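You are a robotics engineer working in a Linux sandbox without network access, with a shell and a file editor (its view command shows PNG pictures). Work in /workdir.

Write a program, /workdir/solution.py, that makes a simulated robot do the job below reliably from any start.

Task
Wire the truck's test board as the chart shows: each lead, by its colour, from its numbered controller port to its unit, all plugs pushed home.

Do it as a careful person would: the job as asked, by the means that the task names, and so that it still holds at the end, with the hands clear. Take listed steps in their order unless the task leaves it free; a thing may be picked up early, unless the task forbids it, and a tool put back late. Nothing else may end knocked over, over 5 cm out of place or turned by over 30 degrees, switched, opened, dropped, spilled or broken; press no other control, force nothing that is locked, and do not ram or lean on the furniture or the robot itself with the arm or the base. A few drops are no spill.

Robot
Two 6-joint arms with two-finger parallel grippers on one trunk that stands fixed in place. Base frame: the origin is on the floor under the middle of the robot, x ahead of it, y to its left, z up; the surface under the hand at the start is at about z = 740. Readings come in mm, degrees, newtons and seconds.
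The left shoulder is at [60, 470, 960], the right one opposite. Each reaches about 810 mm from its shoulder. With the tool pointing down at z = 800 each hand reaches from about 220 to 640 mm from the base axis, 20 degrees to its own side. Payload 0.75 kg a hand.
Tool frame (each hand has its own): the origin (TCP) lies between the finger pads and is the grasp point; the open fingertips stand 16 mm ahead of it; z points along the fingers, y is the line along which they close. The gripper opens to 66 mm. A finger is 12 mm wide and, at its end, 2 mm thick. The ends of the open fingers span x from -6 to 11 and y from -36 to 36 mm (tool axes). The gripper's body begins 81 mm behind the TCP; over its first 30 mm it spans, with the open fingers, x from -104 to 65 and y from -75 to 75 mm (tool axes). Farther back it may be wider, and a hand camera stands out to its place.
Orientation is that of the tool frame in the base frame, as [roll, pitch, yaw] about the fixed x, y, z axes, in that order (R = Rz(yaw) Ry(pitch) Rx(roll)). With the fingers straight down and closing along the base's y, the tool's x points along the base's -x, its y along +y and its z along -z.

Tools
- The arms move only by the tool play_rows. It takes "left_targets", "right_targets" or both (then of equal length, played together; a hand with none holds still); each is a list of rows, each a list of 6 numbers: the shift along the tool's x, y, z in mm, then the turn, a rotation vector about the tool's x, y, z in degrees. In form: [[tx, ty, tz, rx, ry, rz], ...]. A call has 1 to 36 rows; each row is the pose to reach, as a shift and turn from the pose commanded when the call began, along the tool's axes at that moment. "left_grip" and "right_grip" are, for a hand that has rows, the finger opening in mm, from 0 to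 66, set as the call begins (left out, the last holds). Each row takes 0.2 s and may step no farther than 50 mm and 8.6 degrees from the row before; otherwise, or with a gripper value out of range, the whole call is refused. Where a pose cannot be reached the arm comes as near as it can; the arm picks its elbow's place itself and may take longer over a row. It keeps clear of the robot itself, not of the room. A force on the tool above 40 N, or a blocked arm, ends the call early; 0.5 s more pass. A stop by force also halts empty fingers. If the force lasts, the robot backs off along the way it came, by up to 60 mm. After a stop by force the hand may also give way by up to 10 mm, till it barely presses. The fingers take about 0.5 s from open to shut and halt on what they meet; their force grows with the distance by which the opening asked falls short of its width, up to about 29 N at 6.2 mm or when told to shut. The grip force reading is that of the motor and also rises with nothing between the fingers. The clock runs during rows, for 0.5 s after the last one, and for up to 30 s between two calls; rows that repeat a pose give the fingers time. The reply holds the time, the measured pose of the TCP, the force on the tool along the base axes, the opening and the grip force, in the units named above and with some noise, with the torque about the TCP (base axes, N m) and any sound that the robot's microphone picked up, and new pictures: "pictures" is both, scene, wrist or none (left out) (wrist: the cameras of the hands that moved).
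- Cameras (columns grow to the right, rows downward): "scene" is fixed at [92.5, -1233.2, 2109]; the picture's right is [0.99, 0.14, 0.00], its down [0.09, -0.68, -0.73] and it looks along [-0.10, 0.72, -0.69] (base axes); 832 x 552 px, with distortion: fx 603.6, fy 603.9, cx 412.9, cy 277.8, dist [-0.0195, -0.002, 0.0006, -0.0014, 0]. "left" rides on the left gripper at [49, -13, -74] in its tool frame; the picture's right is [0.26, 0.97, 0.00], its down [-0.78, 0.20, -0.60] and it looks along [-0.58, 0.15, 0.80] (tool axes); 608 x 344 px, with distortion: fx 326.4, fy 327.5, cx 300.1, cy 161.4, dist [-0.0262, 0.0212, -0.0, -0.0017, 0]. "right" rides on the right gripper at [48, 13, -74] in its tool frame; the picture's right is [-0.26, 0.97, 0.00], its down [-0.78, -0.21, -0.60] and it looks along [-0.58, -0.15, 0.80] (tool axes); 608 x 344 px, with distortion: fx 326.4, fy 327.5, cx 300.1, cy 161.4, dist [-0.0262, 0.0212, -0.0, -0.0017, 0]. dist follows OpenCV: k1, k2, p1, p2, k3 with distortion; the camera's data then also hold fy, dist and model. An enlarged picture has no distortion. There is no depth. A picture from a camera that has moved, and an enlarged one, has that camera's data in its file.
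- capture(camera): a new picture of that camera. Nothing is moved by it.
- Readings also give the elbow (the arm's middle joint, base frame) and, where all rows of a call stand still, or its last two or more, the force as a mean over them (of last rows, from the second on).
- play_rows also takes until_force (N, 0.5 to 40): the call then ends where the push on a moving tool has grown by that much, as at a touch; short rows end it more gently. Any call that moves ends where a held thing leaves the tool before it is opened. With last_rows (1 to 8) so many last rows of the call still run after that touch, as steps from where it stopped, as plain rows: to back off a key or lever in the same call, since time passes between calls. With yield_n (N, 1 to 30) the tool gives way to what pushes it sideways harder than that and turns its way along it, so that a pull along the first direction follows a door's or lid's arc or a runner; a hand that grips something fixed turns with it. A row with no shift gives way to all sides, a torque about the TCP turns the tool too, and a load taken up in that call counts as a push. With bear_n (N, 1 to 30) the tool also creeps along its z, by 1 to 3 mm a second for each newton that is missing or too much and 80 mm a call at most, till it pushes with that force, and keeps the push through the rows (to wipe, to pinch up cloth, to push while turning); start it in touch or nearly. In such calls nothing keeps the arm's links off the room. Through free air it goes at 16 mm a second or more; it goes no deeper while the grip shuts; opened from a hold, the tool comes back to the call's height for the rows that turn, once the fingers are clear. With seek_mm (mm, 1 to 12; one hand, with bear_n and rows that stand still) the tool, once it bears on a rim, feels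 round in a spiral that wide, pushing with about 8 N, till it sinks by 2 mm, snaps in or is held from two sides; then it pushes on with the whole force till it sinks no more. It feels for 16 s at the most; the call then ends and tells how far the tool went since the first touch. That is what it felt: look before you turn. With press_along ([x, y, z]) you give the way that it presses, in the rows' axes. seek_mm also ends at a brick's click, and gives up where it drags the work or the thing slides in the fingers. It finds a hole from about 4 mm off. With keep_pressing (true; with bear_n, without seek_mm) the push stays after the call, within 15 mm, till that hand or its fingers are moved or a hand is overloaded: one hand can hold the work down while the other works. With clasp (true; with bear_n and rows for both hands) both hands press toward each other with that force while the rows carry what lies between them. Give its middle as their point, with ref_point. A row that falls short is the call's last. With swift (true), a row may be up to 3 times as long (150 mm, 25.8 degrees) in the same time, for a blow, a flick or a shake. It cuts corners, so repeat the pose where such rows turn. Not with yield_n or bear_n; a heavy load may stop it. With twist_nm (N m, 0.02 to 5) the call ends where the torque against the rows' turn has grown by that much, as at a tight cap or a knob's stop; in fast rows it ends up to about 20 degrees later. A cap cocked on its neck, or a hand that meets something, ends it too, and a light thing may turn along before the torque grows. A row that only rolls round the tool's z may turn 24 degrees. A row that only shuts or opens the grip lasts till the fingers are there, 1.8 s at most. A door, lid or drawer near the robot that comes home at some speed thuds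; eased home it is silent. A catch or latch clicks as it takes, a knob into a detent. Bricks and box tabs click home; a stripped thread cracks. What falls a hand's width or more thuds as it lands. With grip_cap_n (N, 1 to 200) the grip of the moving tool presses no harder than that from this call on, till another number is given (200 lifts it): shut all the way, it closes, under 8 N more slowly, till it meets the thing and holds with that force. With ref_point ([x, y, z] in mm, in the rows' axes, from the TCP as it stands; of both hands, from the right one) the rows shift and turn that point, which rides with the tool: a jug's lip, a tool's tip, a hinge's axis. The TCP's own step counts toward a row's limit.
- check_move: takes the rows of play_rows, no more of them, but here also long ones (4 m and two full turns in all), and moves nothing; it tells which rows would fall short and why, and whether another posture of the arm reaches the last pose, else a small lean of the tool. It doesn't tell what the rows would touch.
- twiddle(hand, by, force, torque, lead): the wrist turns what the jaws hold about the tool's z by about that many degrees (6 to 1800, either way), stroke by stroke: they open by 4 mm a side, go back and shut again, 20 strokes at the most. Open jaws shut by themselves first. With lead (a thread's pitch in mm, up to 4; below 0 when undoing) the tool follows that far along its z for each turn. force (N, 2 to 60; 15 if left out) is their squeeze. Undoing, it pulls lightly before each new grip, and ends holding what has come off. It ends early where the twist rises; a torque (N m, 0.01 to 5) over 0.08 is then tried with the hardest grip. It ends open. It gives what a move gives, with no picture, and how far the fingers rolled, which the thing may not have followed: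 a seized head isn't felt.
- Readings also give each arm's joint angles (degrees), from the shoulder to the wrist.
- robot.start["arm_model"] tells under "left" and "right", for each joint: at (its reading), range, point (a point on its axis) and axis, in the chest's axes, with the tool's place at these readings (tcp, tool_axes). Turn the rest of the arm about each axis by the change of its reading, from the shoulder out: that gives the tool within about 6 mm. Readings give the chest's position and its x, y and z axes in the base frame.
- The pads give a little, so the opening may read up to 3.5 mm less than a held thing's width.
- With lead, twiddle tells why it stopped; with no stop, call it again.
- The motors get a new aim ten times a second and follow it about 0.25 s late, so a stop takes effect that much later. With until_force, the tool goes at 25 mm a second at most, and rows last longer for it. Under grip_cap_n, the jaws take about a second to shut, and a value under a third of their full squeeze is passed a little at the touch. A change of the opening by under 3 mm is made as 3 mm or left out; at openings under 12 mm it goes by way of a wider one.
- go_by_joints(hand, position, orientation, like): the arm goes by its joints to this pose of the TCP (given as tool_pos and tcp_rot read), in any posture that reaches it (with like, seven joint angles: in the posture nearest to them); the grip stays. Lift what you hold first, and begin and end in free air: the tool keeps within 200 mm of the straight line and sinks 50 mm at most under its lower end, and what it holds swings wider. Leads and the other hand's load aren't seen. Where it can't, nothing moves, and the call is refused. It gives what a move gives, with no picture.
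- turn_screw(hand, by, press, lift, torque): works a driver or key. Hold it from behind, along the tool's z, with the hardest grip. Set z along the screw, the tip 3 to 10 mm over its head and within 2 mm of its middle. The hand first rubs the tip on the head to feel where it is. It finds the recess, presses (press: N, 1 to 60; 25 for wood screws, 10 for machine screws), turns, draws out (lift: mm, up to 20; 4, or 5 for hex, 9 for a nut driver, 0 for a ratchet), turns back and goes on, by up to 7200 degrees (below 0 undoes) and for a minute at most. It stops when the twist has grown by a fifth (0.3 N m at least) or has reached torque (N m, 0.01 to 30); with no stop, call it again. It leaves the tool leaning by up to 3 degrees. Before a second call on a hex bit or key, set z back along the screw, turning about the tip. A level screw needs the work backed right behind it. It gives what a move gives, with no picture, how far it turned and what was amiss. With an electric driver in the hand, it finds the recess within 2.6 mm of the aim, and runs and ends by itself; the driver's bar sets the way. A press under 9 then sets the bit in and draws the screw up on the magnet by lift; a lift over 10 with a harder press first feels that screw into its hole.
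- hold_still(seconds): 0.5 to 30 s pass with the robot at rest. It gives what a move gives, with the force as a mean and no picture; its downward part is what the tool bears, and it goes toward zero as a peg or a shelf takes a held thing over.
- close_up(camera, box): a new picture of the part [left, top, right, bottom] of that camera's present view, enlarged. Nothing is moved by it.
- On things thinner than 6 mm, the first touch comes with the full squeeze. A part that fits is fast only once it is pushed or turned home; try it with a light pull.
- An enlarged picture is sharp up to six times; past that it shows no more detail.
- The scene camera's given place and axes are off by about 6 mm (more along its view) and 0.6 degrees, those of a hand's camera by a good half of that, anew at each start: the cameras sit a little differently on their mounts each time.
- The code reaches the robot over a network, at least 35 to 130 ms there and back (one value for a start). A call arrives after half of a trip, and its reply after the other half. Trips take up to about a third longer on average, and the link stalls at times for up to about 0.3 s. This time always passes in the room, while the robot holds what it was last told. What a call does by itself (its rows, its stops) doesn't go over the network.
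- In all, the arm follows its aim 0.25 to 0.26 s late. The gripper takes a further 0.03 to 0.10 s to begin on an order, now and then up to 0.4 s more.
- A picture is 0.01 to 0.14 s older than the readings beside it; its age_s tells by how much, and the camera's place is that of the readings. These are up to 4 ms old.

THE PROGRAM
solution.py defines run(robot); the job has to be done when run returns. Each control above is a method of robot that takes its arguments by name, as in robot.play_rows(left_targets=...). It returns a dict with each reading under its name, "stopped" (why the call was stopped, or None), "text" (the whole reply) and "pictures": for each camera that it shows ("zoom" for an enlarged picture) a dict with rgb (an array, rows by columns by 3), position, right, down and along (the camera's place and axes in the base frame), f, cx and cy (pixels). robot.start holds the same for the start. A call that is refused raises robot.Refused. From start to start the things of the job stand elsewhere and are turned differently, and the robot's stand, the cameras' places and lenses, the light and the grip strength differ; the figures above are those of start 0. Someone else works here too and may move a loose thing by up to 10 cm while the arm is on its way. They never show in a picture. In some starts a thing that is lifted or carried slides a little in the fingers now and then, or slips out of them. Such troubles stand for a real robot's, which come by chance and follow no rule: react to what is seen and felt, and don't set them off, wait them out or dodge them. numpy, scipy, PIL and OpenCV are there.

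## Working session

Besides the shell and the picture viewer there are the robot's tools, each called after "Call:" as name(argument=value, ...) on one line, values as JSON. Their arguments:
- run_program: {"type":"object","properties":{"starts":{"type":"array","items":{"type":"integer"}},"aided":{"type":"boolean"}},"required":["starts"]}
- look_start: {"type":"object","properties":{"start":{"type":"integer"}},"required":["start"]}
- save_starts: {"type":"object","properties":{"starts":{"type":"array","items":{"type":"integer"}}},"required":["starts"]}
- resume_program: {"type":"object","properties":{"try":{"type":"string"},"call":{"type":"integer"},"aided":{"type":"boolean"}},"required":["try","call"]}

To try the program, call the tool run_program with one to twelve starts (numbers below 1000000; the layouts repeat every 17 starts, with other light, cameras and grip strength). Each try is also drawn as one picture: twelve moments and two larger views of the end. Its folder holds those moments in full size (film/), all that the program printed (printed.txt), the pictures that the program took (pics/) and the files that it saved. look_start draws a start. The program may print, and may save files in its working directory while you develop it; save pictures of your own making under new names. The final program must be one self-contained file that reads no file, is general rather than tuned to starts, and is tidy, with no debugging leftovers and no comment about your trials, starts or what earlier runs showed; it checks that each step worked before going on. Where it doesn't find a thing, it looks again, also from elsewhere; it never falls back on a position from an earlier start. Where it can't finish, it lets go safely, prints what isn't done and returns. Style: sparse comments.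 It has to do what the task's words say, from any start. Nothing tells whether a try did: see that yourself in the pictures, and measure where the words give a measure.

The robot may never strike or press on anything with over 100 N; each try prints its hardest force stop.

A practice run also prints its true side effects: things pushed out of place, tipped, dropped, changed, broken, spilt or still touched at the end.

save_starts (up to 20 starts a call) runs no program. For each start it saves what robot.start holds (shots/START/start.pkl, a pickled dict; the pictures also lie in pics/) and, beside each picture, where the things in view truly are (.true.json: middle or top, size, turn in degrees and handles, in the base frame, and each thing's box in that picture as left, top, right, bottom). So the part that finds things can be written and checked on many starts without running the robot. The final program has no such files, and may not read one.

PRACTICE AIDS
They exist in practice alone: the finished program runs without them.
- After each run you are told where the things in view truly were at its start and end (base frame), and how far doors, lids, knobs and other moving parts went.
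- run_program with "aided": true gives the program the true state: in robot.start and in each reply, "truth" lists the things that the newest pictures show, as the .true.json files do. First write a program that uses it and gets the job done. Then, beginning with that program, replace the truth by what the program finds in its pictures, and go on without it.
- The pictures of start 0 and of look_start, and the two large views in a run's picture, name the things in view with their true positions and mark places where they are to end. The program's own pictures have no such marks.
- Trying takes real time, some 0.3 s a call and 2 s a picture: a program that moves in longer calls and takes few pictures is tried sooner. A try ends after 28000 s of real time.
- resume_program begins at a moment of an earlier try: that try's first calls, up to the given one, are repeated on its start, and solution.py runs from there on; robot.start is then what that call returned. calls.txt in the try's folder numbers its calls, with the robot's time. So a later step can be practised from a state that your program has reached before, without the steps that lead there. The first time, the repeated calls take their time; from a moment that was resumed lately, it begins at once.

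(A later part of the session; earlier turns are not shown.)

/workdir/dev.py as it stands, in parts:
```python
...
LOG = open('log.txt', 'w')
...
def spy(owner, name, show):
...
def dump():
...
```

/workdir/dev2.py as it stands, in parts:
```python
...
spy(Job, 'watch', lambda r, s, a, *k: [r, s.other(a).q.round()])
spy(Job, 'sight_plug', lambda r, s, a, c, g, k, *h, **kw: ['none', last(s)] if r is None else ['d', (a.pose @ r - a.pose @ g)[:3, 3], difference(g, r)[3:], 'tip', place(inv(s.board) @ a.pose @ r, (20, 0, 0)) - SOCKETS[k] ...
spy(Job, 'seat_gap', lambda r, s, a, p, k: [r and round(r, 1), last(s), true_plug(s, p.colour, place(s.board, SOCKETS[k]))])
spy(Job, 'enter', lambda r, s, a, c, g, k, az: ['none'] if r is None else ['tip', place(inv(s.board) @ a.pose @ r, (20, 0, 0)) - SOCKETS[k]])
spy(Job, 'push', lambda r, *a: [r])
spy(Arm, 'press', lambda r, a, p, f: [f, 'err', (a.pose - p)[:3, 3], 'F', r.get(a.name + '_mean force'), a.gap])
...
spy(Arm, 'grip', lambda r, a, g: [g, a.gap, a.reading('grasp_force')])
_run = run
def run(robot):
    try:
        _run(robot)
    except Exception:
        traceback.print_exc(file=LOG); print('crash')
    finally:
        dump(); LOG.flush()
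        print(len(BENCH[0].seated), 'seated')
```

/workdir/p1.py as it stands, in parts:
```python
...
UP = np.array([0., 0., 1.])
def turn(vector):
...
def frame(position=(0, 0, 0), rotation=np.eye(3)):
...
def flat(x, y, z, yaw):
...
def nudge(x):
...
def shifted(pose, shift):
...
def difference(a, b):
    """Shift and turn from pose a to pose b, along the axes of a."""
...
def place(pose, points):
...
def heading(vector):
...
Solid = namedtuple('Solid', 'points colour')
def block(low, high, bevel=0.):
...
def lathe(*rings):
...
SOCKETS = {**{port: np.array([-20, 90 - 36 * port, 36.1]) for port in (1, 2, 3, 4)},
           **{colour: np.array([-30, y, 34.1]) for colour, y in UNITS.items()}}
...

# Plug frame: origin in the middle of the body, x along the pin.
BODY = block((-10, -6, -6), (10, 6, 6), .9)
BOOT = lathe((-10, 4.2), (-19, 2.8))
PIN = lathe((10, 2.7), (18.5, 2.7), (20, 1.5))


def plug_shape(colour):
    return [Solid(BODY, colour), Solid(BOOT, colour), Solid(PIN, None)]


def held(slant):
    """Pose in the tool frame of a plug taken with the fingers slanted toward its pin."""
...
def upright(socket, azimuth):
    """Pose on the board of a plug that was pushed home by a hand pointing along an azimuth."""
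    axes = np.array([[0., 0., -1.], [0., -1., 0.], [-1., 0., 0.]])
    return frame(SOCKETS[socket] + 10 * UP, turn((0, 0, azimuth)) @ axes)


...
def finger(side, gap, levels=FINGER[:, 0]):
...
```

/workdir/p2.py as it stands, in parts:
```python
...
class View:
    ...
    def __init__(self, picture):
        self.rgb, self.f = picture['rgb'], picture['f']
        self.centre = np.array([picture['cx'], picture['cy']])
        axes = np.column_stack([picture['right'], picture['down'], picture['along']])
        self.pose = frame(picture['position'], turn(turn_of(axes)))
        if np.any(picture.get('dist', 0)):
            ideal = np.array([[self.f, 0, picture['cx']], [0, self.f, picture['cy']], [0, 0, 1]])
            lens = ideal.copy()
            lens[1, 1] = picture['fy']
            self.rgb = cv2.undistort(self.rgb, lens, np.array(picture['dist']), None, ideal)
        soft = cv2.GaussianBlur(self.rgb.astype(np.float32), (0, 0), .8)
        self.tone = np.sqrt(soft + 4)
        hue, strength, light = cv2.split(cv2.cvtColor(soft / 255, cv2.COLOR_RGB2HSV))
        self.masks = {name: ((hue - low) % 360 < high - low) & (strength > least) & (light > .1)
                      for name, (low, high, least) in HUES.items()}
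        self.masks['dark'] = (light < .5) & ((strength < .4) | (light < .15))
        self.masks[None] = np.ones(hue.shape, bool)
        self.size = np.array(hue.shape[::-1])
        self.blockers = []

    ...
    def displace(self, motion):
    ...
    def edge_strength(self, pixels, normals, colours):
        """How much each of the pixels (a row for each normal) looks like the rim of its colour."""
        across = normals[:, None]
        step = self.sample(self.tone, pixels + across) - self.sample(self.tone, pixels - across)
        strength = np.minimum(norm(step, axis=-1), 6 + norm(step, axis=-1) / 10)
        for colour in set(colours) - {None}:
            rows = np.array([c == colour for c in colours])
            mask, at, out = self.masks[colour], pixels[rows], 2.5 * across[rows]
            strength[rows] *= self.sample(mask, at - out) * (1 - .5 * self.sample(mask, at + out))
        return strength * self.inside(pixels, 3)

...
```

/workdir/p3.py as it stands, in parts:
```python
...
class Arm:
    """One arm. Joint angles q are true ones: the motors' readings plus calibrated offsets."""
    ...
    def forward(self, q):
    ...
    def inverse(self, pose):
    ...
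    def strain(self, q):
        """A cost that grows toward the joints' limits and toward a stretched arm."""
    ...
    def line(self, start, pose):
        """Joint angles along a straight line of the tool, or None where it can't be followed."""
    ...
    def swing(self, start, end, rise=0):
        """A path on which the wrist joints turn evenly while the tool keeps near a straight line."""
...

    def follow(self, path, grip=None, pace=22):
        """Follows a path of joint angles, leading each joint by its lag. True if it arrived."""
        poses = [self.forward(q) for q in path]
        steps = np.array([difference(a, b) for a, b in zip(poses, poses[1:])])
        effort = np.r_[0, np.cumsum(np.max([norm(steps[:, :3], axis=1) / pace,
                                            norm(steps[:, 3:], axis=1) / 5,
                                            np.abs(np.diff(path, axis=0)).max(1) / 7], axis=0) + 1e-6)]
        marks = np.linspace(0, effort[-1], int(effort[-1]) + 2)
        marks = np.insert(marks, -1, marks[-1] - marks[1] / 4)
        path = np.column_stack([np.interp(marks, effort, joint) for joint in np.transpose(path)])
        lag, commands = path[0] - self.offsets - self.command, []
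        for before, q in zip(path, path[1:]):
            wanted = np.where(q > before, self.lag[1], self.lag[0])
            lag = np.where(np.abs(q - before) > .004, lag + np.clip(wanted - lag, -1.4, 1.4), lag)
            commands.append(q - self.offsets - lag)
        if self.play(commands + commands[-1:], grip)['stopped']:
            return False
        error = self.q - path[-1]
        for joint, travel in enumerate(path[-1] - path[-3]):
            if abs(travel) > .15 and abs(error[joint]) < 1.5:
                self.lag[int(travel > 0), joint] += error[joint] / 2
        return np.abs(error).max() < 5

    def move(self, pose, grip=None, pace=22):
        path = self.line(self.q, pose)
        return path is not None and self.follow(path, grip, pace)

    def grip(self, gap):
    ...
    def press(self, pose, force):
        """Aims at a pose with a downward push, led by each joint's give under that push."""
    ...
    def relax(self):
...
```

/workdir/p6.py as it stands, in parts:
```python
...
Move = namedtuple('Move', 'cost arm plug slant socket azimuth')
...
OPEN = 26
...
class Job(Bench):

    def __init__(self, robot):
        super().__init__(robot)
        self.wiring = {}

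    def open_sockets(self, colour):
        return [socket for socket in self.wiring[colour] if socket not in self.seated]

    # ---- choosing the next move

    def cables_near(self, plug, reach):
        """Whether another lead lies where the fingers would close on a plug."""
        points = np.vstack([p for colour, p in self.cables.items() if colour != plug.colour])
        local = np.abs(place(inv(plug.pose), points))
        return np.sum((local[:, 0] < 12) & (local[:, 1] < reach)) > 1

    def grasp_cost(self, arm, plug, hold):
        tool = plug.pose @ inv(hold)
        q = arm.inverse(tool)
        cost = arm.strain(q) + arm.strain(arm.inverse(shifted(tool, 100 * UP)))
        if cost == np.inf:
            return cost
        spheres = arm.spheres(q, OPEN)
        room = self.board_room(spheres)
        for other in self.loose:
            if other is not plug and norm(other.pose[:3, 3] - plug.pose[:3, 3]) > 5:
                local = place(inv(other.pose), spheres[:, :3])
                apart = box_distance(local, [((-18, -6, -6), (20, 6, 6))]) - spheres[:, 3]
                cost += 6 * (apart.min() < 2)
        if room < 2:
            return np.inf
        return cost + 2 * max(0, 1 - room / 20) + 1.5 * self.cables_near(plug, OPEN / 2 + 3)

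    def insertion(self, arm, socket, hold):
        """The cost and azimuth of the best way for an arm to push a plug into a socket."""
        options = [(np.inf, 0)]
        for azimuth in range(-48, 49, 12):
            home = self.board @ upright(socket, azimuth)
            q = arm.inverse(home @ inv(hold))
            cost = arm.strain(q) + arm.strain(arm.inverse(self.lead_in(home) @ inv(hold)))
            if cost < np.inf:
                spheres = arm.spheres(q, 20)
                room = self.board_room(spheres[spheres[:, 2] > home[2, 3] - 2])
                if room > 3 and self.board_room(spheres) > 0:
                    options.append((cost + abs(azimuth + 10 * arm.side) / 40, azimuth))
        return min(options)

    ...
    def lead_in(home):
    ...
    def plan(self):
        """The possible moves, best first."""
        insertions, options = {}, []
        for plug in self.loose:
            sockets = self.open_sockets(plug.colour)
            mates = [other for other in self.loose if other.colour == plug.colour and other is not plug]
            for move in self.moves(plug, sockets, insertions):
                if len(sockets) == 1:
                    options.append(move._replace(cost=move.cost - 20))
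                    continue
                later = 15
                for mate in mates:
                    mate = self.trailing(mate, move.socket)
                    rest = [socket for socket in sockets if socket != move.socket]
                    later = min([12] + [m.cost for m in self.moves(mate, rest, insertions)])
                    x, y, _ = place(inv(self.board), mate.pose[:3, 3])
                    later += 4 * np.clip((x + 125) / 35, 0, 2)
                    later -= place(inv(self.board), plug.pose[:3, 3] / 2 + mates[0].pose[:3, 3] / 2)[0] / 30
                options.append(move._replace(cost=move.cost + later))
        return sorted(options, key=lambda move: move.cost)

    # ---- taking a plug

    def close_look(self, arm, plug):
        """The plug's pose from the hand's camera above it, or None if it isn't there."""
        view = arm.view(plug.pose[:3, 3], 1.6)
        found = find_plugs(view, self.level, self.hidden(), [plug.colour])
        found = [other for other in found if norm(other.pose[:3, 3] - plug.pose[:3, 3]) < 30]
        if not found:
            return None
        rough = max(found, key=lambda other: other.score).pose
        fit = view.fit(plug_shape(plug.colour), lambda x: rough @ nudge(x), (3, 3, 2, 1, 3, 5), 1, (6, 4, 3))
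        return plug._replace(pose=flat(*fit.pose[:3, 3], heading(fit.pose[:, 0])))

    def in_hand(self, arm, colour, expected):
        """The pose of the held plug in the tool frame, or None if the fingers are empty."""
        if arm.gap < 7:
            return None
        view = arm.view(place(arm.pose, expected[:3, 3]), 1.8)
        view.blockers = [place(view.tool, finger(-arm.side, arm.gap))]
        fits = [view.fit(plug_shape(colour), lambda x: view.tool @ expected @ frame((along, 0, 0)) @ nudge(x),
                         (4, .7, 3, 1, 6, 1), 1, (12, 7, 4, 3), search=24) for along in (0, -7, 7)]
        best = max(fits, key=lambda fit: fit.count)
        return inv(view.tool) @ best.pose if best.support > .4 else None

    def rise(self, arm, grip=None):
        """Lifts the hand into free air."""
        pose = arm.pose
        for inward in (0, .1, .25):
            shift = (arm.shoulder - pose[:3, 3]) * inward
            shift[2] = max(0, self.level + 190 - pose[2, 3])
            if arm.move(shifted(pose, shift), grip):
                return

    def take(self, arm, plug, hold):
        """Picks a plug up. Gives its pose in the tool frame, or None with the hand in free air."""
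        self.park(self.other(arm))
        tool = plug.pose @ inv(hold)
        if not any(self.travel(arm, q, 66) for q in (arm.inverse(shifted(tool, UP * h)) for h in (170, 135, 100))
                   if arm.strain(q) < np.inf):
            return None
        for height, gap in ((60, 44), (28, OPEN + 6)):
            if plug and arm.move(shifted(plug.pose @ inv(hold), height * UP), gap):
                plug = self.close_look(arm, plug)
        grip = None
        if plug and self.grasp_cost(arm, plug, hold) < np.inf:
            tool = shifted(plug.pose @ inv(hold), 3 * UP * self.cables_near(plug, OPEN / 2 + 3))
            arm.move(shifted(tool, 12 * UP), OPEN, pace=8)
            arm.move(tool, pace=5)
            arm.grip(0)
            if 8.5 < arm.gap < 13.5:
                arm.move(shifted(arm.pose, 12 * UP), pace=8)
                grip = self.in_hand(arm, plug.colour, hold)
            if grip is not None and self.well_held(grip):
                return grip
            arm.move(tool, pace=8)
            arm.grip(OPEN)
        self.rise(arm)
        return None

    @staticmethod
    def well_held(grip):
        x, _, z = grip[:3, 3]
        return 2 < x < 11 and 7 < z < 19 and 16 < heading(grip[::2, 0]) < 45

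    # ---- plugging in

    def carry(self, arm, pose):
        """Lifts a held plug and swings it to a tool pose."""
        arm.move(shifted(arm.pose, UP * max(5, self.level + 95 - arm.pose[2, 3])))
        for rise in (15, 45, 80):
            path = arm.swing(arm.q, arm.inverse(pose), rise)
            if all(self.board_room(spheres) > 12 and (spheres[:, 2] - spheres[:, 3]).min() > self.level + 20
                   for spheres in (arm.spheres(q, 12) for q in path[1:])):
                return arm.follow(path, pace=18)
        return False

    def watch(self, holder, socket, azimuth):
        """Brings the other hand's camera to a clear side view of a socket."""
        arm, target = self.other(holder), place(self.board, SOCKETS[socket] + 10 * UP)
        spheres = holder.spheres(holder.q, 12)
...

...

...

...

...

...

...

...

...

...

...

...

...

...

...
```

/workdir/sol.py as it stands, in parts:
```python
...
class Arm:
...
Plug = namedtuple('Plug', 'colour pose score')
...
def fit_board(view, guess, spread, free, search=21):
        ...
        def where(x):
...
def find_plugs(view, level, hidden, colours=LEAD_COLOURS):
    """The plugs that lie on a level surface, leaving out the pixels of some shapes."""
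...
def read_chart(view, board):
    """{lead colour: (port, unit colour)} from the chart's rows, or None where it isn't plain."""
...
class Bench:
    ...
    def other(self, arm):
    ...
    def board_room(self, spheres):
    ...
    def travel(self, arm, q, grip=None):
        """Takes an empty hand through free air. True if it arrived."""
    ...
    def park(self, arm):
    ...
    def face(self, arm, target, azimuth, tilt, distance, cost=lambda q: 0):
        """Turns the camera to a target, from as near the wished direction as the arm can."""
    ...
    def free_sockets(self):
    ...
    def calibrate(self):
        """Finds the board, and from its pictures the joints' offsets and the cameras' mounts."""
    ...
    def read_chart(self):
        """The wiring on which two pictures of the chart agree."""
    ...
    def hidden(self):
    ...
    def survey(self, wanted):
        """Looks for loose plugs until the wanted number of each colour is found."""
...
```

```bash
cd /workdir; python - <<'E'
import re
s=open('p1.py').read()
s=s.replace('''BODY = block((-10, -6, -6), (10, 6, 6), .9)
BOOT = lathe((-10, 4.2), (-19, 2.8))
PIN = lathe((10, 2.7), (18.5, 2.7), (20, 1.5))
''','''BODY = block((-11, -5.85, -5.85), (11, 5.85, 5.85), 1.1)
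BOOT = lathe((-11, 4.1), (-19, 2.7))
''')
s=s.replace("return [Solid(BODY, colour), Solid(BOOT, colour), Solid(PIN, None)]","return [Solid(BODY, colour), Solid(BOOT, colour)]")
s=s.replace("SOCKETS[socket] + 10 * UP, turn","SOCKETS[socket] + 11 * UP, turn")
s=s.replace("# Plug frame: origin in the middle of the body, x along the pin.","# Plug frame: origin in the middle of the body, x along the pin, which is 10 mm long.")
open('p1.py','w').write(s)

s=open('p2.py').read()
s=s.replace("        self.masks[None] = np.ones(hue.shape, bool)\n","")
s=s.replace("for colour in set(colours) - {None}:","for colour in set(colours):")
open('p2.py','w').write(s)

s=open('p3.py').read()
s=s.replace('''        for joint, travel in enumerate(path[-1] - path[-3]):
            if abs(travel) > .15 and abs(error[joint]) < 1.5:
                self.lag[int(travel > 0), joint] += error[joint] / 2
''','''        for joint, travel in enumerate(path[-1] - path[-3]):
            if learn and abs(travel) > .15 and abs(error[joint]) < 1.5 and lag[joint] in self.lag[:, joint]:
                self.lag[int(travel > 0), joint] += error[joint] / 2
''')
s=s.replace("def follow(self, path, grip=None, pace=22):","def follow(self, path, grip=None, pace=22, learn=True):")
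s=s.replace("lag = np.where(np.abs(q - before) > .004, lag + np.clip(wanted - lag, -1.4, 1.4), lag)","lag = np.where(np.abs(q - before) > .004, np.clip(wanted, lag - 1.4, lag + 1.4), lag)")
s=s.replace('''    def move(self, pose, grip=None, pace=22):
        path = self.line(self.q, pose)
        return path is not None and self.follow(path, grip, pace)
''','''    def move(self, pose, grip=None, pace=22, learn=True):
        path = self.line(self.q, pose)
        return path is not None and self.follow(path, grip, pace, learn)

    def lift(self, height, pace=8):
        goal = shifted(self.pose, height * UP)
        for _ in range(2):
            if self.pose[2, 3] < goal[2, 3] - 3:
                self.move(goal, pace=pace)
''')
open('p3.py','w').write(s)

s=open('p6.py').read()
a=s.index("    # ---- taking a plug"); 
new='''    # ---- taking a plug

    def close_look(self, arm, plug):
        """The plug's pose from the hand's camera above it, or None if it isn't there."""
        view = arm.view(plug.pose[:3, 3], 1.6)
        found = find_plugs(view, self.level, self.hidden(), [plug.colour])
        found = [other for other in found if norm(other.pose[:3, 3] - plug.pose[:3, 3]) < 30]
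        if not found:
            return None
        rough = max(found, key=lambda other: other.score).pose
        fit = view.fit(plug_shape(plug.colour), lambda x: rough @ nudge(x), (3, 3, 1.5, 1, 3, 5), 1, (6, 4, 3))
        return plug._replace(pose=flat(*fit.pose[:3, 3], heading(fit.pose[:, 0])))

    def in_hand(self, arm, colour, expected):
        """The pose of the held plug in the tool frame, or None if the fingers are empty."""
        if arm.gap < 7:
            return None
        view = arm.view(place(arm.pose, expected[:3, 3]), 1.8)
        view.blockers = [place(view.tool, finger(-arm.side, arm.gap))]
        fits = [view.fit(plug_shape(colour), lambda x: view.tool @ expected @ frame((along, 0, 0)) @ nudge(x),
                         (4, .7, 1.5, 1, 3, 1), 1, (12, 7, 4, 3), search=24) for along in (0, -7, 7)]
        best = max(fits, key=lambda fit: fit.count)
        return inv(view.tool) @ best.pose if best.support > .4 else None

    def rise(self, arm, grip=None):
        """Lifts the hand into free air."""
        pose = arm.pose
        for inward in (0, .1, .25):
            shift = (arm.shoulder - pose[:3, 3]) * inward
            shift[2] = max(0, self.level + 190 - pose[2, 3])
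            if arm.move(shifted(pose, shift), grip):
                return

    def take(self, arm, plug, hold):
        """Picks a plug up. Gives its pose in the tool frame, or None with the hand in free air."""
        self.park(self.other(arm))
        tool = plug.pose @ inv(hold)
        if not any(self.travel(arm, q, 66) for q in (arm.inverse(shifted(tool, UP * h)) for h in (170, 135, 100))
                   if arm.strain(q) < np.inf):
            return None
        for height, gap in ((60, 44), (28, OPEN + 6)):
            if plug and arm.move(shifted(plug.pose @ inv(hold), height * UP), gap):
                plug = self.close_look(arm, plug)
        grip = None
        if plug and self.grasp_cost(arm, plug, hold) < np.inf:
            tool = shifted(plug.pose @ inv(hold), 3 * UP * self.cables_near(plug, OPEN / 2 + 3))
            arm.move(shifted(tool, 12 * UP), OPEN, pace=8)
            arm.move(tool, pace=5, learn=False)
            arm.grip(0)
            if 8.5 < arm.gap < 13.5:
                height = arm.pose[2, 3] - (plug.pose @ inv(hold))[2, 3]
                arm.lift(15)
                grip = self.in_hand(arm, plug.colour, hold @ frame((0, 0, -height)))
            if grip is not None and self.well_held(grip):
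                return grip
            arm.move(tool, pace=8, learn=False)
            arm.grip(OPEN)
        self.rise(arm)
        return None

    @staticmethod
    def well_held(grip):
        x, _, z = grip[:3, 3]
        return 1 < x < 12 and 7 < z < 20 and 16 < heading(grip[::2, 0]) < 45

    def carry(self, arm, pose):
        """Lifts a held plug and swings it to a tool pose."""
        arm.lift(self.level + 95 - arm.pose[2, 3], pace=22)
        for rise in (15, 45, 80):
            path = arm.swing(arm.q, arm.inverse(pose), rise)
            if all(self.board_room(spheres) > 12 and (spheres[:, 2] - spheres[:, 3]).min() > self.level + 20
                   for spheres in (arm.spheres(q, 12) for q in path[1:])):
                return arm.follow(path, pace=18)
        return False

    def resting_place(self, arm, plug, grip):
        """A free place on the table from which a held plug can be taken and plugged in."""
        sockets = self.open_sockets(plug.colour)
        ends = [place(self.board, SOCKETS[socket]) for socket in self.wiring[plug.colour] if socket not in sockets]
        ends += [other.pose[:3, 3] for other in self.mates(plug)] + [place(plug.pose, (-300, 0, 0))]
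        insertions, options = {}, []
        for azimuth, bend, reach in itertools.product(range(0, 360, 15), (0, -30, 30), (250, 200)):
            spot = ends[0] + turn((0, 0, azimuth)) @ (reach, 0, 0)
            laid = plug._replace(pose=flat(*spot[:2], self.level + 6, azimuth + bend))
            x, y, _ = place(inv(self.board), spot)
            if spot[0] < 260 or x > -115 or abs(y) > 260 or spot[1] > 230:
                continue
            cost = self.grasp_cost(arm, laid, grip) + abs(bend) / 15 + (250 - reach) / 25
            if cost < np.inf:
                cost += min([30] + [move.cost for move in self.moves(laid, sockets, insertions)])
                options.append((cost, laid.pose))
        return min(options, key=lambda option: option[0], default=(0, plug.pose))[1]

    def lay_down(self, arm, plug, grip):
        self.park(self.other(arm))
        tool = self.resting_place(arm, plug, grip) @ inv(grip)
        if self.carry(arm, shifted(tool, 60 * UP)):
            arm.move(shifted(tool, 2 * UP), pace=12, learn=False)
        arm.grip(OPEN)
        self.rise(arm)

    # ---- plugging in

    def watch(self, holder, socket, azimuth):
        """Brings the other hand's camera to a clear side view of a socket."""
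        arm, target = self.other(holder), place(self.board, SOCKETS[socket] + 10 * UP)
        spheres = holder.spheres(holder.q, 12)
        spheres = spheres[norm(spheres[:, :3] - target, axis=1) > 45]

        def blocked(q):
            ray = np.linspace(target, (arm.forward(q) @ arm.mount)[:3, 3], 30)[2:]
            past = (norm(ray[:, None] - spheres[:, :3], axis=2) - spheres[:, 3]).min()
            past = min(past, self.board_room(np.c_[ray, np.zeros(len(ray))]))
            return max(0, 16 - past) / 2

        return self.face(arm, target, heading(self.board[:, 0]) + azimuth - 75 * arm.side, 10, 340, blocked)

    def side_view(self, arm, socket, blockers=()):
        """An enlarged picture of a socket, its camera's pose set by the board that it shows."""
        target = place(self.board, SOCKETS[socket] + 12 * UP)
        view = arm.view(target, min(5, norm(target - (arm.pose @ arm.mount)[:3, 3]) / 115))
        own, view.blockers = view.blockers, view.blockers + list(blockers)
        fit = fit_board(view, self.board, .6, self.free_sockets(), search=36)
        if fit.support < .4:
            return None
        view.blockers = own
        view.displace(self.board @ inv(fit.pose))
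        return view

    def sight_plug(self, holder, colour, grip, socket, height_known=False):
        """Corrects the held plug's pose in the tool frame by the other hand's picture, or gives None."""
        tool = holder.pose
        fingers = [place(tool, finger(side, holder.gap)) for side in (1, -1)]
        view = self.side_view(self.other(holder), socket, fingers + [place(tool @ grip, BODY)])
        if view is None:
            return None
        view.blockers.append(min(fingers, key=lambda points: norm(points.mean(0) - view.eye)))
        fit = view.fit(plug_shape(colour), lambda x: frame(x[:3]) @ tool @ grip @ frame(rotation=turn(x[3:])),
                       (2.5, 2.5, .3 if height_known else 1, 1.5, 4, 1.5), 1, (7, 5, 3, 3), search=30)
        return inv(tool) @ fit.pose if fit.support > .45 else None

    def seat_gap(self, arm, plug, socket):
        """How far a plug stands above home, from an arm's camera; None if it isn't seen there."""
        home = self.board @ plug.pose
        view = self.side_view(arm, socket, [place(home, BODY)])
        if view is None:
            return None
        fits = [view.fit(plug_shape(plug.colour), lambda x: shifted(home, gap * UP) @ nudge(x),
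                         (3, .4, .4, 15, 2, 2), 1, (8, 5, 3, 3)) for gap in (0, 3, 6)]
        best = max(fits, key=lambda fit: fit.count)
        return best.pose[2, 3] - home[2, 3] if best.support > .45 else None

    def enter(self, arm, colour, grip, socket, home):
        """Lowers the pin into the socket. Gives the plug's pose in the tool frame, or None."""
        def tool(height):
            return shifted(home, height * UP) @ inv(grip)

        def height():
            return (arm.pose @ grip)[2, 3] - home[2, 3]

        on_rim = False
        for attempt in range(8):
            seen = self.sight_plug(arm, colour, grip, socket, on_rim)
            before, grip = grip, grip if seen is None else seen
            probe = np.zeros(3)
            if attempt > 1 and norm(difference(before, grip)[:3]) < 1.5:
                probe = turn((0, 0, 120 * attempt + 60 * (attempt > 4))) @ (3, 0, 0)
            if on_rim:
                arm.relax()
                arm.lift(14)
            arm.move(shifted(tool(17), probe), pace=4)
            arm.move(shifted(tool(12), probe), pace=3)
            for force in (3, 6):
                arm.press(shifted(tool(4), probe), force)
                if arm.gap < 7:
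                    return None
                if height() < 7.5:
                    return grip
            grip = inv(arm.pose) @ shifted(arm.pose @ grip, (10 - height()) * UP)
            on_rim = True
        return None

    def push(self, arm, home, grip):
        """Pushes ever harder until the plug snaps in or the fingers have gone too far."""
        start = arm.pose @ grip
        goal = frame((*start[:2, 3], min(home[2, 3] + 2, start[2, 3] - 2)), home[:3, :3]) @ inv(grip)
        snapped = False
        for force in range(7, 32, 3):
            reply = arm.press(goal, force)
            snapped = any(sound in reply['text'] for sound in ('snap', 'click'))
            if snapped or reply['stopped'] or arm.pose[2, 3] < goal[2, 3] - 5:
                break
        arm.relax()
        return snapped

    def let_go(self, arm, home):
        """Opens the fingers and draws them back from a standing plug."""
        arm.grip(22)
        arm.move(shifted(arm.pose, home[:3, 2] * 12 + 4 * UP), pace=6)
        arm.move(shifted(arm.pose, home[:3, 2] * 48 + 22 * UP), pace=14)

    def wire(self, move):
        """Takes one plug to its socket and pushes it home."""
        arm, colour, socket = move.arm, move.plug.colour, move.socket
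        self.tried.append(move)
        grip = self.take(arm, move.plug, held(move.slant))
        if grip is None:
            return
        cost, azimuth = self.insertion(arm, socket, grip)
        home = self.board @ upright(socket, azimuth)
        if cost < np.inf and self.carry(arm, self.lead_in(home) @ inv(grip)):
            grip = self.in_hand(arm, colour, grip)
            if grip is not None and self.well_held(grip):
                arm.move(shifted(home, 24 * UP) @ inv(grip), pace=12)
                self.watch(arm, socket, azimuth)
                entered = self.enter(arm, colour, grip, socket, home)
                if entered is not None:
                    snapped = self.push(arm, home, entered)
                    self.let_go(arm, home)
                    plug = Plug(colour, upright(socket, azimuth), 1)
                    gap = self.seat_gap(self.other(arm), plug, socket)
                    if snapped or gap is not None:
                        self.seated[socket] = plug
                    self.park(self.other(arm))
                    self.rise(arm)
                    return
                arm.relax()
                arm.lift(25)
        if arm.gap > 7:
            self.lay_down(arm, move.plug, held(move.slant) if grip is None else grip)
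        else:
            self.park(self.other(arm))
            self.rise(arm, OPEN)

    def work(self):
        if not any(self.calibrate() for _ in range(2)):
            return
        self.wiring = self.read_chart() or {}
        for _ in range(14):
            wanted = {colour: len(self.open_sockets(colour)) for colour in self.wiring}
            if not any(wanted.values()):
                break
            self.survey(wanted)
            moves = self.plan()
            if not moves:
                break
            self.wire(moves[0])
        for arm in self.arms:
            self.park(arm)


def run(robot):
    Job(robot).work()
'''
s=s[:a]+new
s=s.replace("        self.wiring = {}\n","        self.wiring, self.tried = {}, []\n")
s=s.replace('''    # ---- choosing the next move
''','''    def mates(self, plug):
        return [other for other in self.loose if other.colour == plug.colour and other is not plug]

    # ---- choosing the next move
''')
s=s.replace("            mates = [other for other in self.loose if other.colour == plug.colour and other is not plug]\n","            mates = self.mates(plug)\n")
s=s.replace('''                if cost < np.inf:
                    yield Move(''','''                cost += sum(2 + 2 * (move.arm is arm) + (move.slant == slant) for move in self.tried
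                            if move.plug.colour == plug.colour
                            and norm(move.plug.pose[:3, 3] - plug.pose[:3, 3]) < 15)
                if cost < np.inf:
                    yield Move(''')
s=s.replace("[((-18, -6, -6), (20, 6, 6))]","[((-19, -6, -6), (21, 6, 6))]")
open('p6.py','w').write(s)

s=open('dev2.py').read()
s=s.replace("(20, 0, 0)","(21, 0, 0)")
s=s.replace("spy(Job, 'push'","spy(Job, 'lay_down', lambda r, *a: [])\nspy(Job, 'resting_place', lambda r, *a: [r[:3, 3], heading(r[:, 0])])\nspy(Job, 'push'")
s=s.replace("_run = run\n",'''LAGS = []
_follow = Arm.follow
def follow_(self, path, grip=None, pace=22, learn=True):
    r = _follow(self, path, grip, pace, learn)
    if r and learn: LAGS.append((self.name, self.q, self.q - self.offsets - self.command, np.array(path[-1]) - path[0], np.array(path[-1]) - path[-2], self.gap, self.q - path[-1]))
    return r
Arm.follow = follow_
_run = run
''')
s=s.replace("dump(); LOG.flush()","dump(); LOG.flush(); pickle.dump(LAGS, open('lags.pkl', 'wb'))")
open('dev2.py','w').write(s)
E
python mk.py dev.py dev2.py; python -c "import sol"
```

```text
(no output)
```

Call:
run_program(starts=[0,2,5], aided=true)

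```text
start 0: the program ran to its end; ended at 2221 s after 963 calls; force stops 0; side effects: none; picture: runs/017_start0/film.png
truly, at the start (base frame, mm): orange lead middle [363.0, 22.0, 743.0]; orange plug middle [376.0, 194.0, 746.0], turned -84.0 degrees; orange plug middle [351.0, -150.0, 746.0], turned -107.0 degrees; yellow lead middle [277.0, 9.0, 743.0]; yellow plug middle [273.0, 182.0, 746.0], turned -79.0 degrees; yellow plug middle [279.0, -163.0, 746.0], turned -108.0 degrees; red lead middle [428.0, 51.0, 743.0]; red plug middle [444.0, 224.0, 746.0], turned -70.0 degrees; red plug middle [411.0, -120.0, 746.0], turned -125.0 degrees; blue lead middle [378.0, -67.0, 743.0]; blue plug middle [408.0, 103.0, 746.0], turned -67.0 degrees; blue plug middle [338.0, -234.0, 746.0], turned -127.0 degrees; test board middle [572.0, -1.0, 768.0], turned -95.0 degrees; printed battery cover middle [430.0, 360.0, 749.0], turned -85.0 degrees
truly, at the end (base frame, mm): orange lead middle [623.0, 252.0, 827.0]; orange plug middle [565.0, 216.0, 785.0], turned -8.0 degrees; orange plug middle [601.0, 218.0, 759.0], turned -38.0 degrees; yellow lead middle [570.0, 117.0, 872.0]; yellow plug middle [556.0, 132.0, 787.0], turned 69.0 degrees; yellow plug middle [560.0, 54.0, 787.0], turned 160.0 degrees; red lead middle [553.0, -101.0, 876.0]; red plug middle [549.0, -53.0, 788.0], turned -20.0 degrees; red plug middle [532.0, -128.0, 787.0], turned -172.0 degrees; blue lead middle [452.0, -173.0, 761.0]; blue plug middle [546.0, -169.0, 758.0], turned -81.0 degrees; blue plug middle [519.0, -223.0, 784.0], turned -97.0 degrees; spares box right front ear middle [375.0, 437.0, 741.0], turned to -0.0 degrees (shut 90.0, open 0.0); spares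 box inner wall middle [316.0, 550.0, 741.0], turned to -0.0 degrees (shut 90.0, open 0.0); spares box wall top middle [345.0, 550.0, 741.0], turned to -0.0 degrees (shut 90.0, open 0.0); spares box front wall middle [374.0, 550.0, 741.0], turned to -0.0 degrees (shut 90.0, open 0.0)
truly, parts that move: spares box right front ear turns from 90 (shut) to 0 (open) degrees: -0 at the start, -0 to -0 on the way, -0 at the end; spares box right side turns from 90 (shut) to 0 (open) degrees: -0 at the start, -0 to -0 on the way, -0 at the end; spares box right back ear turns from 90 (shut) to 0 (open) degrees: 0 at the start, 0 to 0 on the way, 0 at the end; spares box right lid wing turns from 90 (shut) to 0 (open) degrees: 0 at the start, 0 to 0 on the way, 0 at the end; spares box back wall turns from 90 (shut) to 0 (open) degrees: -0 at the start, -0 to -0 on the way, -0 at the end; spares box inner wall turns from 90 (shut) to 0 (open) degrees: -0 at the start, -0 to -0 on the way, -0 at the end; spares box front wall turns from 90 (shut) to 0 (open) degrees: -0 at the start, -0 to -0 on the way, -0 at the end; spares box left front ear turns from 90 (shut) to 0 (open) degrees: -0 at the start, -0 to -0 on the way, -0 at the end
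5 seated

start 2: the program ran to its end; ended at 948 s after 448 calls; force stops 0; side effects: none; picture: runs/017_start2/film.png
truly, at the start (base frame, mm): orange lead middle [356.0, 6.0, 743.0]; orange plug middle [344.0, 178.0, 746.0], turned -77.0 degrees; orange plug middle [370.0, -166.0, 746.0], turned -106.0 degrees; yellow lead middle [277.0, -58.0, 743.0]; yellow plug middle [255.0, 113.0, 746.0], turned -73.0 degrees; yellow plug middle [297.0, -230.0, 746.0], turned -102.0 degrees; red lead middle [374.0, 64.0, 743.0]; red plug middle [370.0, 237.0, 746.0], turned -35.0 degrees; red plug middle [378.0, -109.0, 746.0], turned -131.0 degrees; blue lead middle [339.0, -66.0, 743.0]; blue plug middle [341.0, 107.0, 746.0], turned -71.0 degrees; blue plug middle [334.0, -239.0, 746.0], turned -109.0 degrees; test board middle [494.0, 34.0, 768.0], turned -91.0 degrees; printed battery cover middle [380.0, 360.0, 749.0], turned -85.0 degrees; spares box right front ear middle [325.0, 437.0, 741.0], turned to -0.0 degrees (shut 90.0, open 0.0); spares box right side middle [414.0, 437.0, 741.0], turned to -0.0 degrees (shut 90.0, open 0.0)
truly, at the end (base frame, mm): orange lead middle [534.0, 109.0, 787.0]; orange plug middle [500.0, 251.0, 758.0], turned -163.0 degrees; orange plug middle [476.0, 16.0, 787.0], turned -166.0 degrees; yellow lead middle [519.0, 83.0, 809.0]; yellow plug middle [490.0, 166.0, 780.0], turned 179.0 degrees; yellow plug middle [477.0, 88.0, 787.0], turned 74.0 degrees; red lead middle [467.0, -58.0, 810.0]; red plug middle [474.0, -20.0, 788.0], turned -16.0 degrees; red plug middle [462.0, -96.0, 784.0], turned -168.0 degrees; blue lead middle [458.0, -72.0, 807.0]; blue plug middle [460.0, -181.0,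 785.0], turned 0.0 degrees; blue plug middle [476.0, 52.0, 787.0], turned -156.0 degrees; spares box right front ear middle [325.0, 437.0, 741.0], turned to -0.0 degrees (shut 90.0, open 0.0); printed battery cover middle [380.0, 360.0, 749.0], turned -85.0 degrees; spares box wall top middle [295.0, 550.0, 741.0], turned to -0.0 degrees (shut 90.0, open 0.0); spares box front wall middle [324.0, 550.0, 741.0], turned to -0.0 degrees (shut 90.0, open 0.0)
truly, parts that move: spares box right front ear turns from 90 (shut) to 0 (open) degrees: -0 at the start, -0 to -0 on the way, -0 at the end; spares box right side turns from 90 (shut) to 0 (open) degrees: -0 at the start, -0 to -0 on the way, -0 at the end; spares box right back ear turns from 90 (shut) to 0 (open) degrees: 0 at the start, 0 to 0 on the way, 0 at the end; spares box front wall turns from 90 (shut) to 0 (open) degrees: -0 at the start, -0 to -0 on the way, -0 at the end; spares box wall top turns from 90 (shut) to 0 (open) degrees: -0 at the start, -0 to -0 on the way, -0 at the end
8 seated

start 5: the program ran to its end; ended at 617 s after 285 calls; force stops 0; side effects: none; picture: runs/017_start5/film.png
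truly, at the start (base frame, mm): orange lead middle [325.0, 30.0, 743.0]; orange plug middle [336.0, 203.0, 746.0], turned -80.0 degrees; orange plug middle [311.0, -142.0, 746.0], turned -95.0 degrees; yellow lead middle [314.0, -46.0, 743.0]; yellow plug middle [311.0, 127.0, 746.0], turned -73.0 degrees; yellow plug middle [314.0, -218.0, 746.0], turned -103.0 degrees; red lead middle [397.0, 10.0, 743.0]; red plug middle [383.0, 182.0, 746.0], turned -61.0 degrees; red plug middle [409.0, -162.0, 746.0], turned -114.0 degrees; blue lead middle [387.0, -119.0, 743.0]; blue plug middle [366.0, 52.0, 746.0], turned -63.0 degrees; blue plug middle [407.0, -291.0, 746.0], turned -101.0 degrees; test board middle [558.0, -62.0, 768.0], turned -92.0 degrees; printed battery cover middle [430.0, 310.0, 749.0], turned -85.0 degrees
truly, at the end (base frame, mm): orange lead middle [495.0, 77.0, 784.0]; orange plug middle [536.0, 154.0, 785.0], turned -17.0 degrees; orange plug middle [475.0, -54.0, 749.0], turned -83.0 degrees; yellow lead middle [500.0, 27.0, 788.0]; yellow plug middle [534.0, 69.0, 785.0], turned -18.0 degrees; yellow plug middle [541.0, -7.0, 787.0], turned -167.0 degrees; red lead middle [474.0, -11.0, 778.0]; red plug middle [390.0, 127.0, 746.0], turned 121.0 degrees; red plug middle [538.0, -115.0, 789.0], turned -167.0 degrees; blue lead middle [495.0, 47.0, 789.0]; blue plug middle [364.0, 118.0, 747.0], turned -24.0 degrees; blue plug middle [540.0, -43.0, 787.0], turned -167.0 degrees; spares box inner wall middle [316.0, 500.0, 741.0], turned to -0.0 degrees (shut 90.0, open 0.0); spares box wall top middle [345.0, 500.0, 741.0], turned to -0.0 degrees (shut 90.0, open 0.0); spares box front wall middle [374.0, 500.0, 741.0], turned to -0.0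 degrees (shut 90.0, open 0.0); spares box right front ear middle [375.0, 387.0, 741.0], turned to -0.0 degrees (shut 90.0, open 0.0)
truly, parts that move: spares box right front ear turns from 90 (shut) to 0 (open) degrees: -0 at the start, -0 to -0 on the way, -0 at the end; spares box right side turns from 90 (shut) to 0 (open) degrees: -0 at the start, -0 to -0 on the way, -0 at the end; spares box right back ear turns from 90 (shut) to 0 (open) degrees: 0 at the start, 0 to 0 on the way, 0 at the end; spares box right lid wing turns from 90 (shut) to 0 (open) degrees: 0 at the start, 0 to 0 on the way, 0 at the end; spares box inner wall turns from 90 (shut) to 0 (open) degrees: -0 at the start, -0 to -0 on the way, -0 at the end; spares box wall top turns from 90 (shut) to 0 (open) degrees: -0 at the start, -0 to -0 on the way, -0 at the end; spares box front wall turns from 90 (shut) to 0 (open) degrees: -0 at the start, -0 to -0 on the way, -0 at the end
5 seated
```

```bash
cd /workdir; cat > lg.sh <<'E'
#!/bin/bash
# brief log: lg.sh RUN [extra regex]
d=$(ls -d runs/$1* | head -1)
grep -E "plan|take|enter|push|seat_gap|lay_down|resting|STOP|REFUSED|FAILED|heard|Error|calibrate|carry False|watch False|in_hand none|inspect|press_home${2:+|$2}" $d/log.txt | cut -c1-${W:-150}
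E
chmod +x lg.sh; ./lg.sh 017_start2
```

```text
[28 v11] calibrate True [ 2.63  0.79 -0.76 -5.26 -2.5  -1.15] [-1.05 -4.79  7.74  0.25 -0.03 -0.17] [-1.39  0.17  0.15  2.11  0.11 -0.18] [-0.07 -2.43
[46 v17] plan 5.2 r orange(372,-168,744 -80 s0.78) 28 ->3 az12; 5.8 r orange(372,-168,744 -80 s0.78) 34 ->3 az12; 54
[57 v20] take True
[66 v22] enter tip [ 0.91 -2.31 -5.74]
  call 72 heard: snap
[73 v22] push True
[77 v23] seat_gap 1.5 0.74/213 0.89/97 0.91/97 0.89/98 true [475.0, 15.0, 787.0] tilt 4
[94 v27] plan -18.7 l orange(345,203,744 149 s0.76) 22 ->blue az12; -18.0 l orange(345,203,744 149 s0.76) 28 ->blue az12; 47
[107 v30] take True
[116 v32] enter tip [-0.6  2.  -3.3]
[126 v32] push False
[130 v33] seat_gap 5.9 0.76/70 0.61/68 0.82/90 0.82/89 true [471.0, 246.0, 793.0] tilt 9
[145 v37] plan 5.8 r blue(347,103,744 88 s0.75) 28 ->purple az12; 5.8 r blue(335,-240,744 -92 s0.69) 28 ->2 az24; 45
[157 v40] take True
[167 v42] enter tip [-0.03 -0.79 -3.28]
  call 175 heard: snap
[176 v42] push True
[180 v43] seat_gap 0.5 0.83/134 0.81/88 0.80/86 0.81/90 true [460.0, -181.0, 785.0] tilt 3
[197 v47] plan -19.6 r blue(324,-292,744 172 s0.70) 28 ->2 az24; -19.0 r blue(324,-292,744 172 s0.70) 34 ->2 az12; 33
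[208 v50] take True
[217 v52] enter tip [-0.35 -0.92 -5.35]
  call 222 heard: snap
[223 v52] push True
[227 v53] seat_gap 0.3 0.75/198 0.94/103 0.94/101 0.94/102 true [476.0, 51.0, 787.0] tilt 3
[244 v57] plan 6.1 l red(378,234,744 90 s0.91) 28 ->4 az-12; 6.7 l red(378,234,744 90 s0.91) 34 ->4 az-12; 24
[257 v60] take True
[266 v62] enter tip [-0.15  0.82 -3.94]
  call 272 heard: snap
[273 v62] push True
[277 v63] seat_gap 0.3 0.69/184 0.94/103 0.94/103 0.94/103 true [473.0, -20.0, 788.0] tilt 3
[292 v67] plan -19.4 r red(348,-171,744 -123 s0.91) 22 ->red az12; -18.6 r red(348,-171,744 -123 s0.91) 28 ->red az12; 8
[303 v70] take True
[319 v73] enter tip [-0.44 -0.07 -4.12]
  call 323 heard: snap
[324 v73] push True
[328 v74] seat_gap 0.3 0.72/179 0.69/75 0.73/80 0.51/56 true [462.0, -96.0, 784.0] tilt 1
[345 v78] plan 10.3 l yellow(260,110,744 96 s0.88) 28 ->green az-12; 10.8 l yellow(260,110,744 96 s0.88) 34 ->green az-12; 6
[358 v81] take True
[367 v83] enter tip [-0.89  0.89 -2.93]
[377 v83] push False
[381 v84] seat_gap 5.2 0.78/139 0.87/97 0.87/96 0.85/94 true [468.0, 162.0, 793.0] tilt 7
[396 v88] plan -16.5 l yellow(329,-83,744 -128 s0.89) 28 ->1 az-12; -15.5 l yellow(329,-83,744 -128 s0.89) 22 ->1 az-12; 2
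[409 v91] take True
[433 v95] enter tip [-1.39 -1.33 -3.35]
  call 438 heard: snap
[439 v95] push True
[443 v96] seat_gap -0.2 0.62/158 0.95/104 0.95/104 0.94/100 true [477.0, 88.0, 787.0] tilt 2
```

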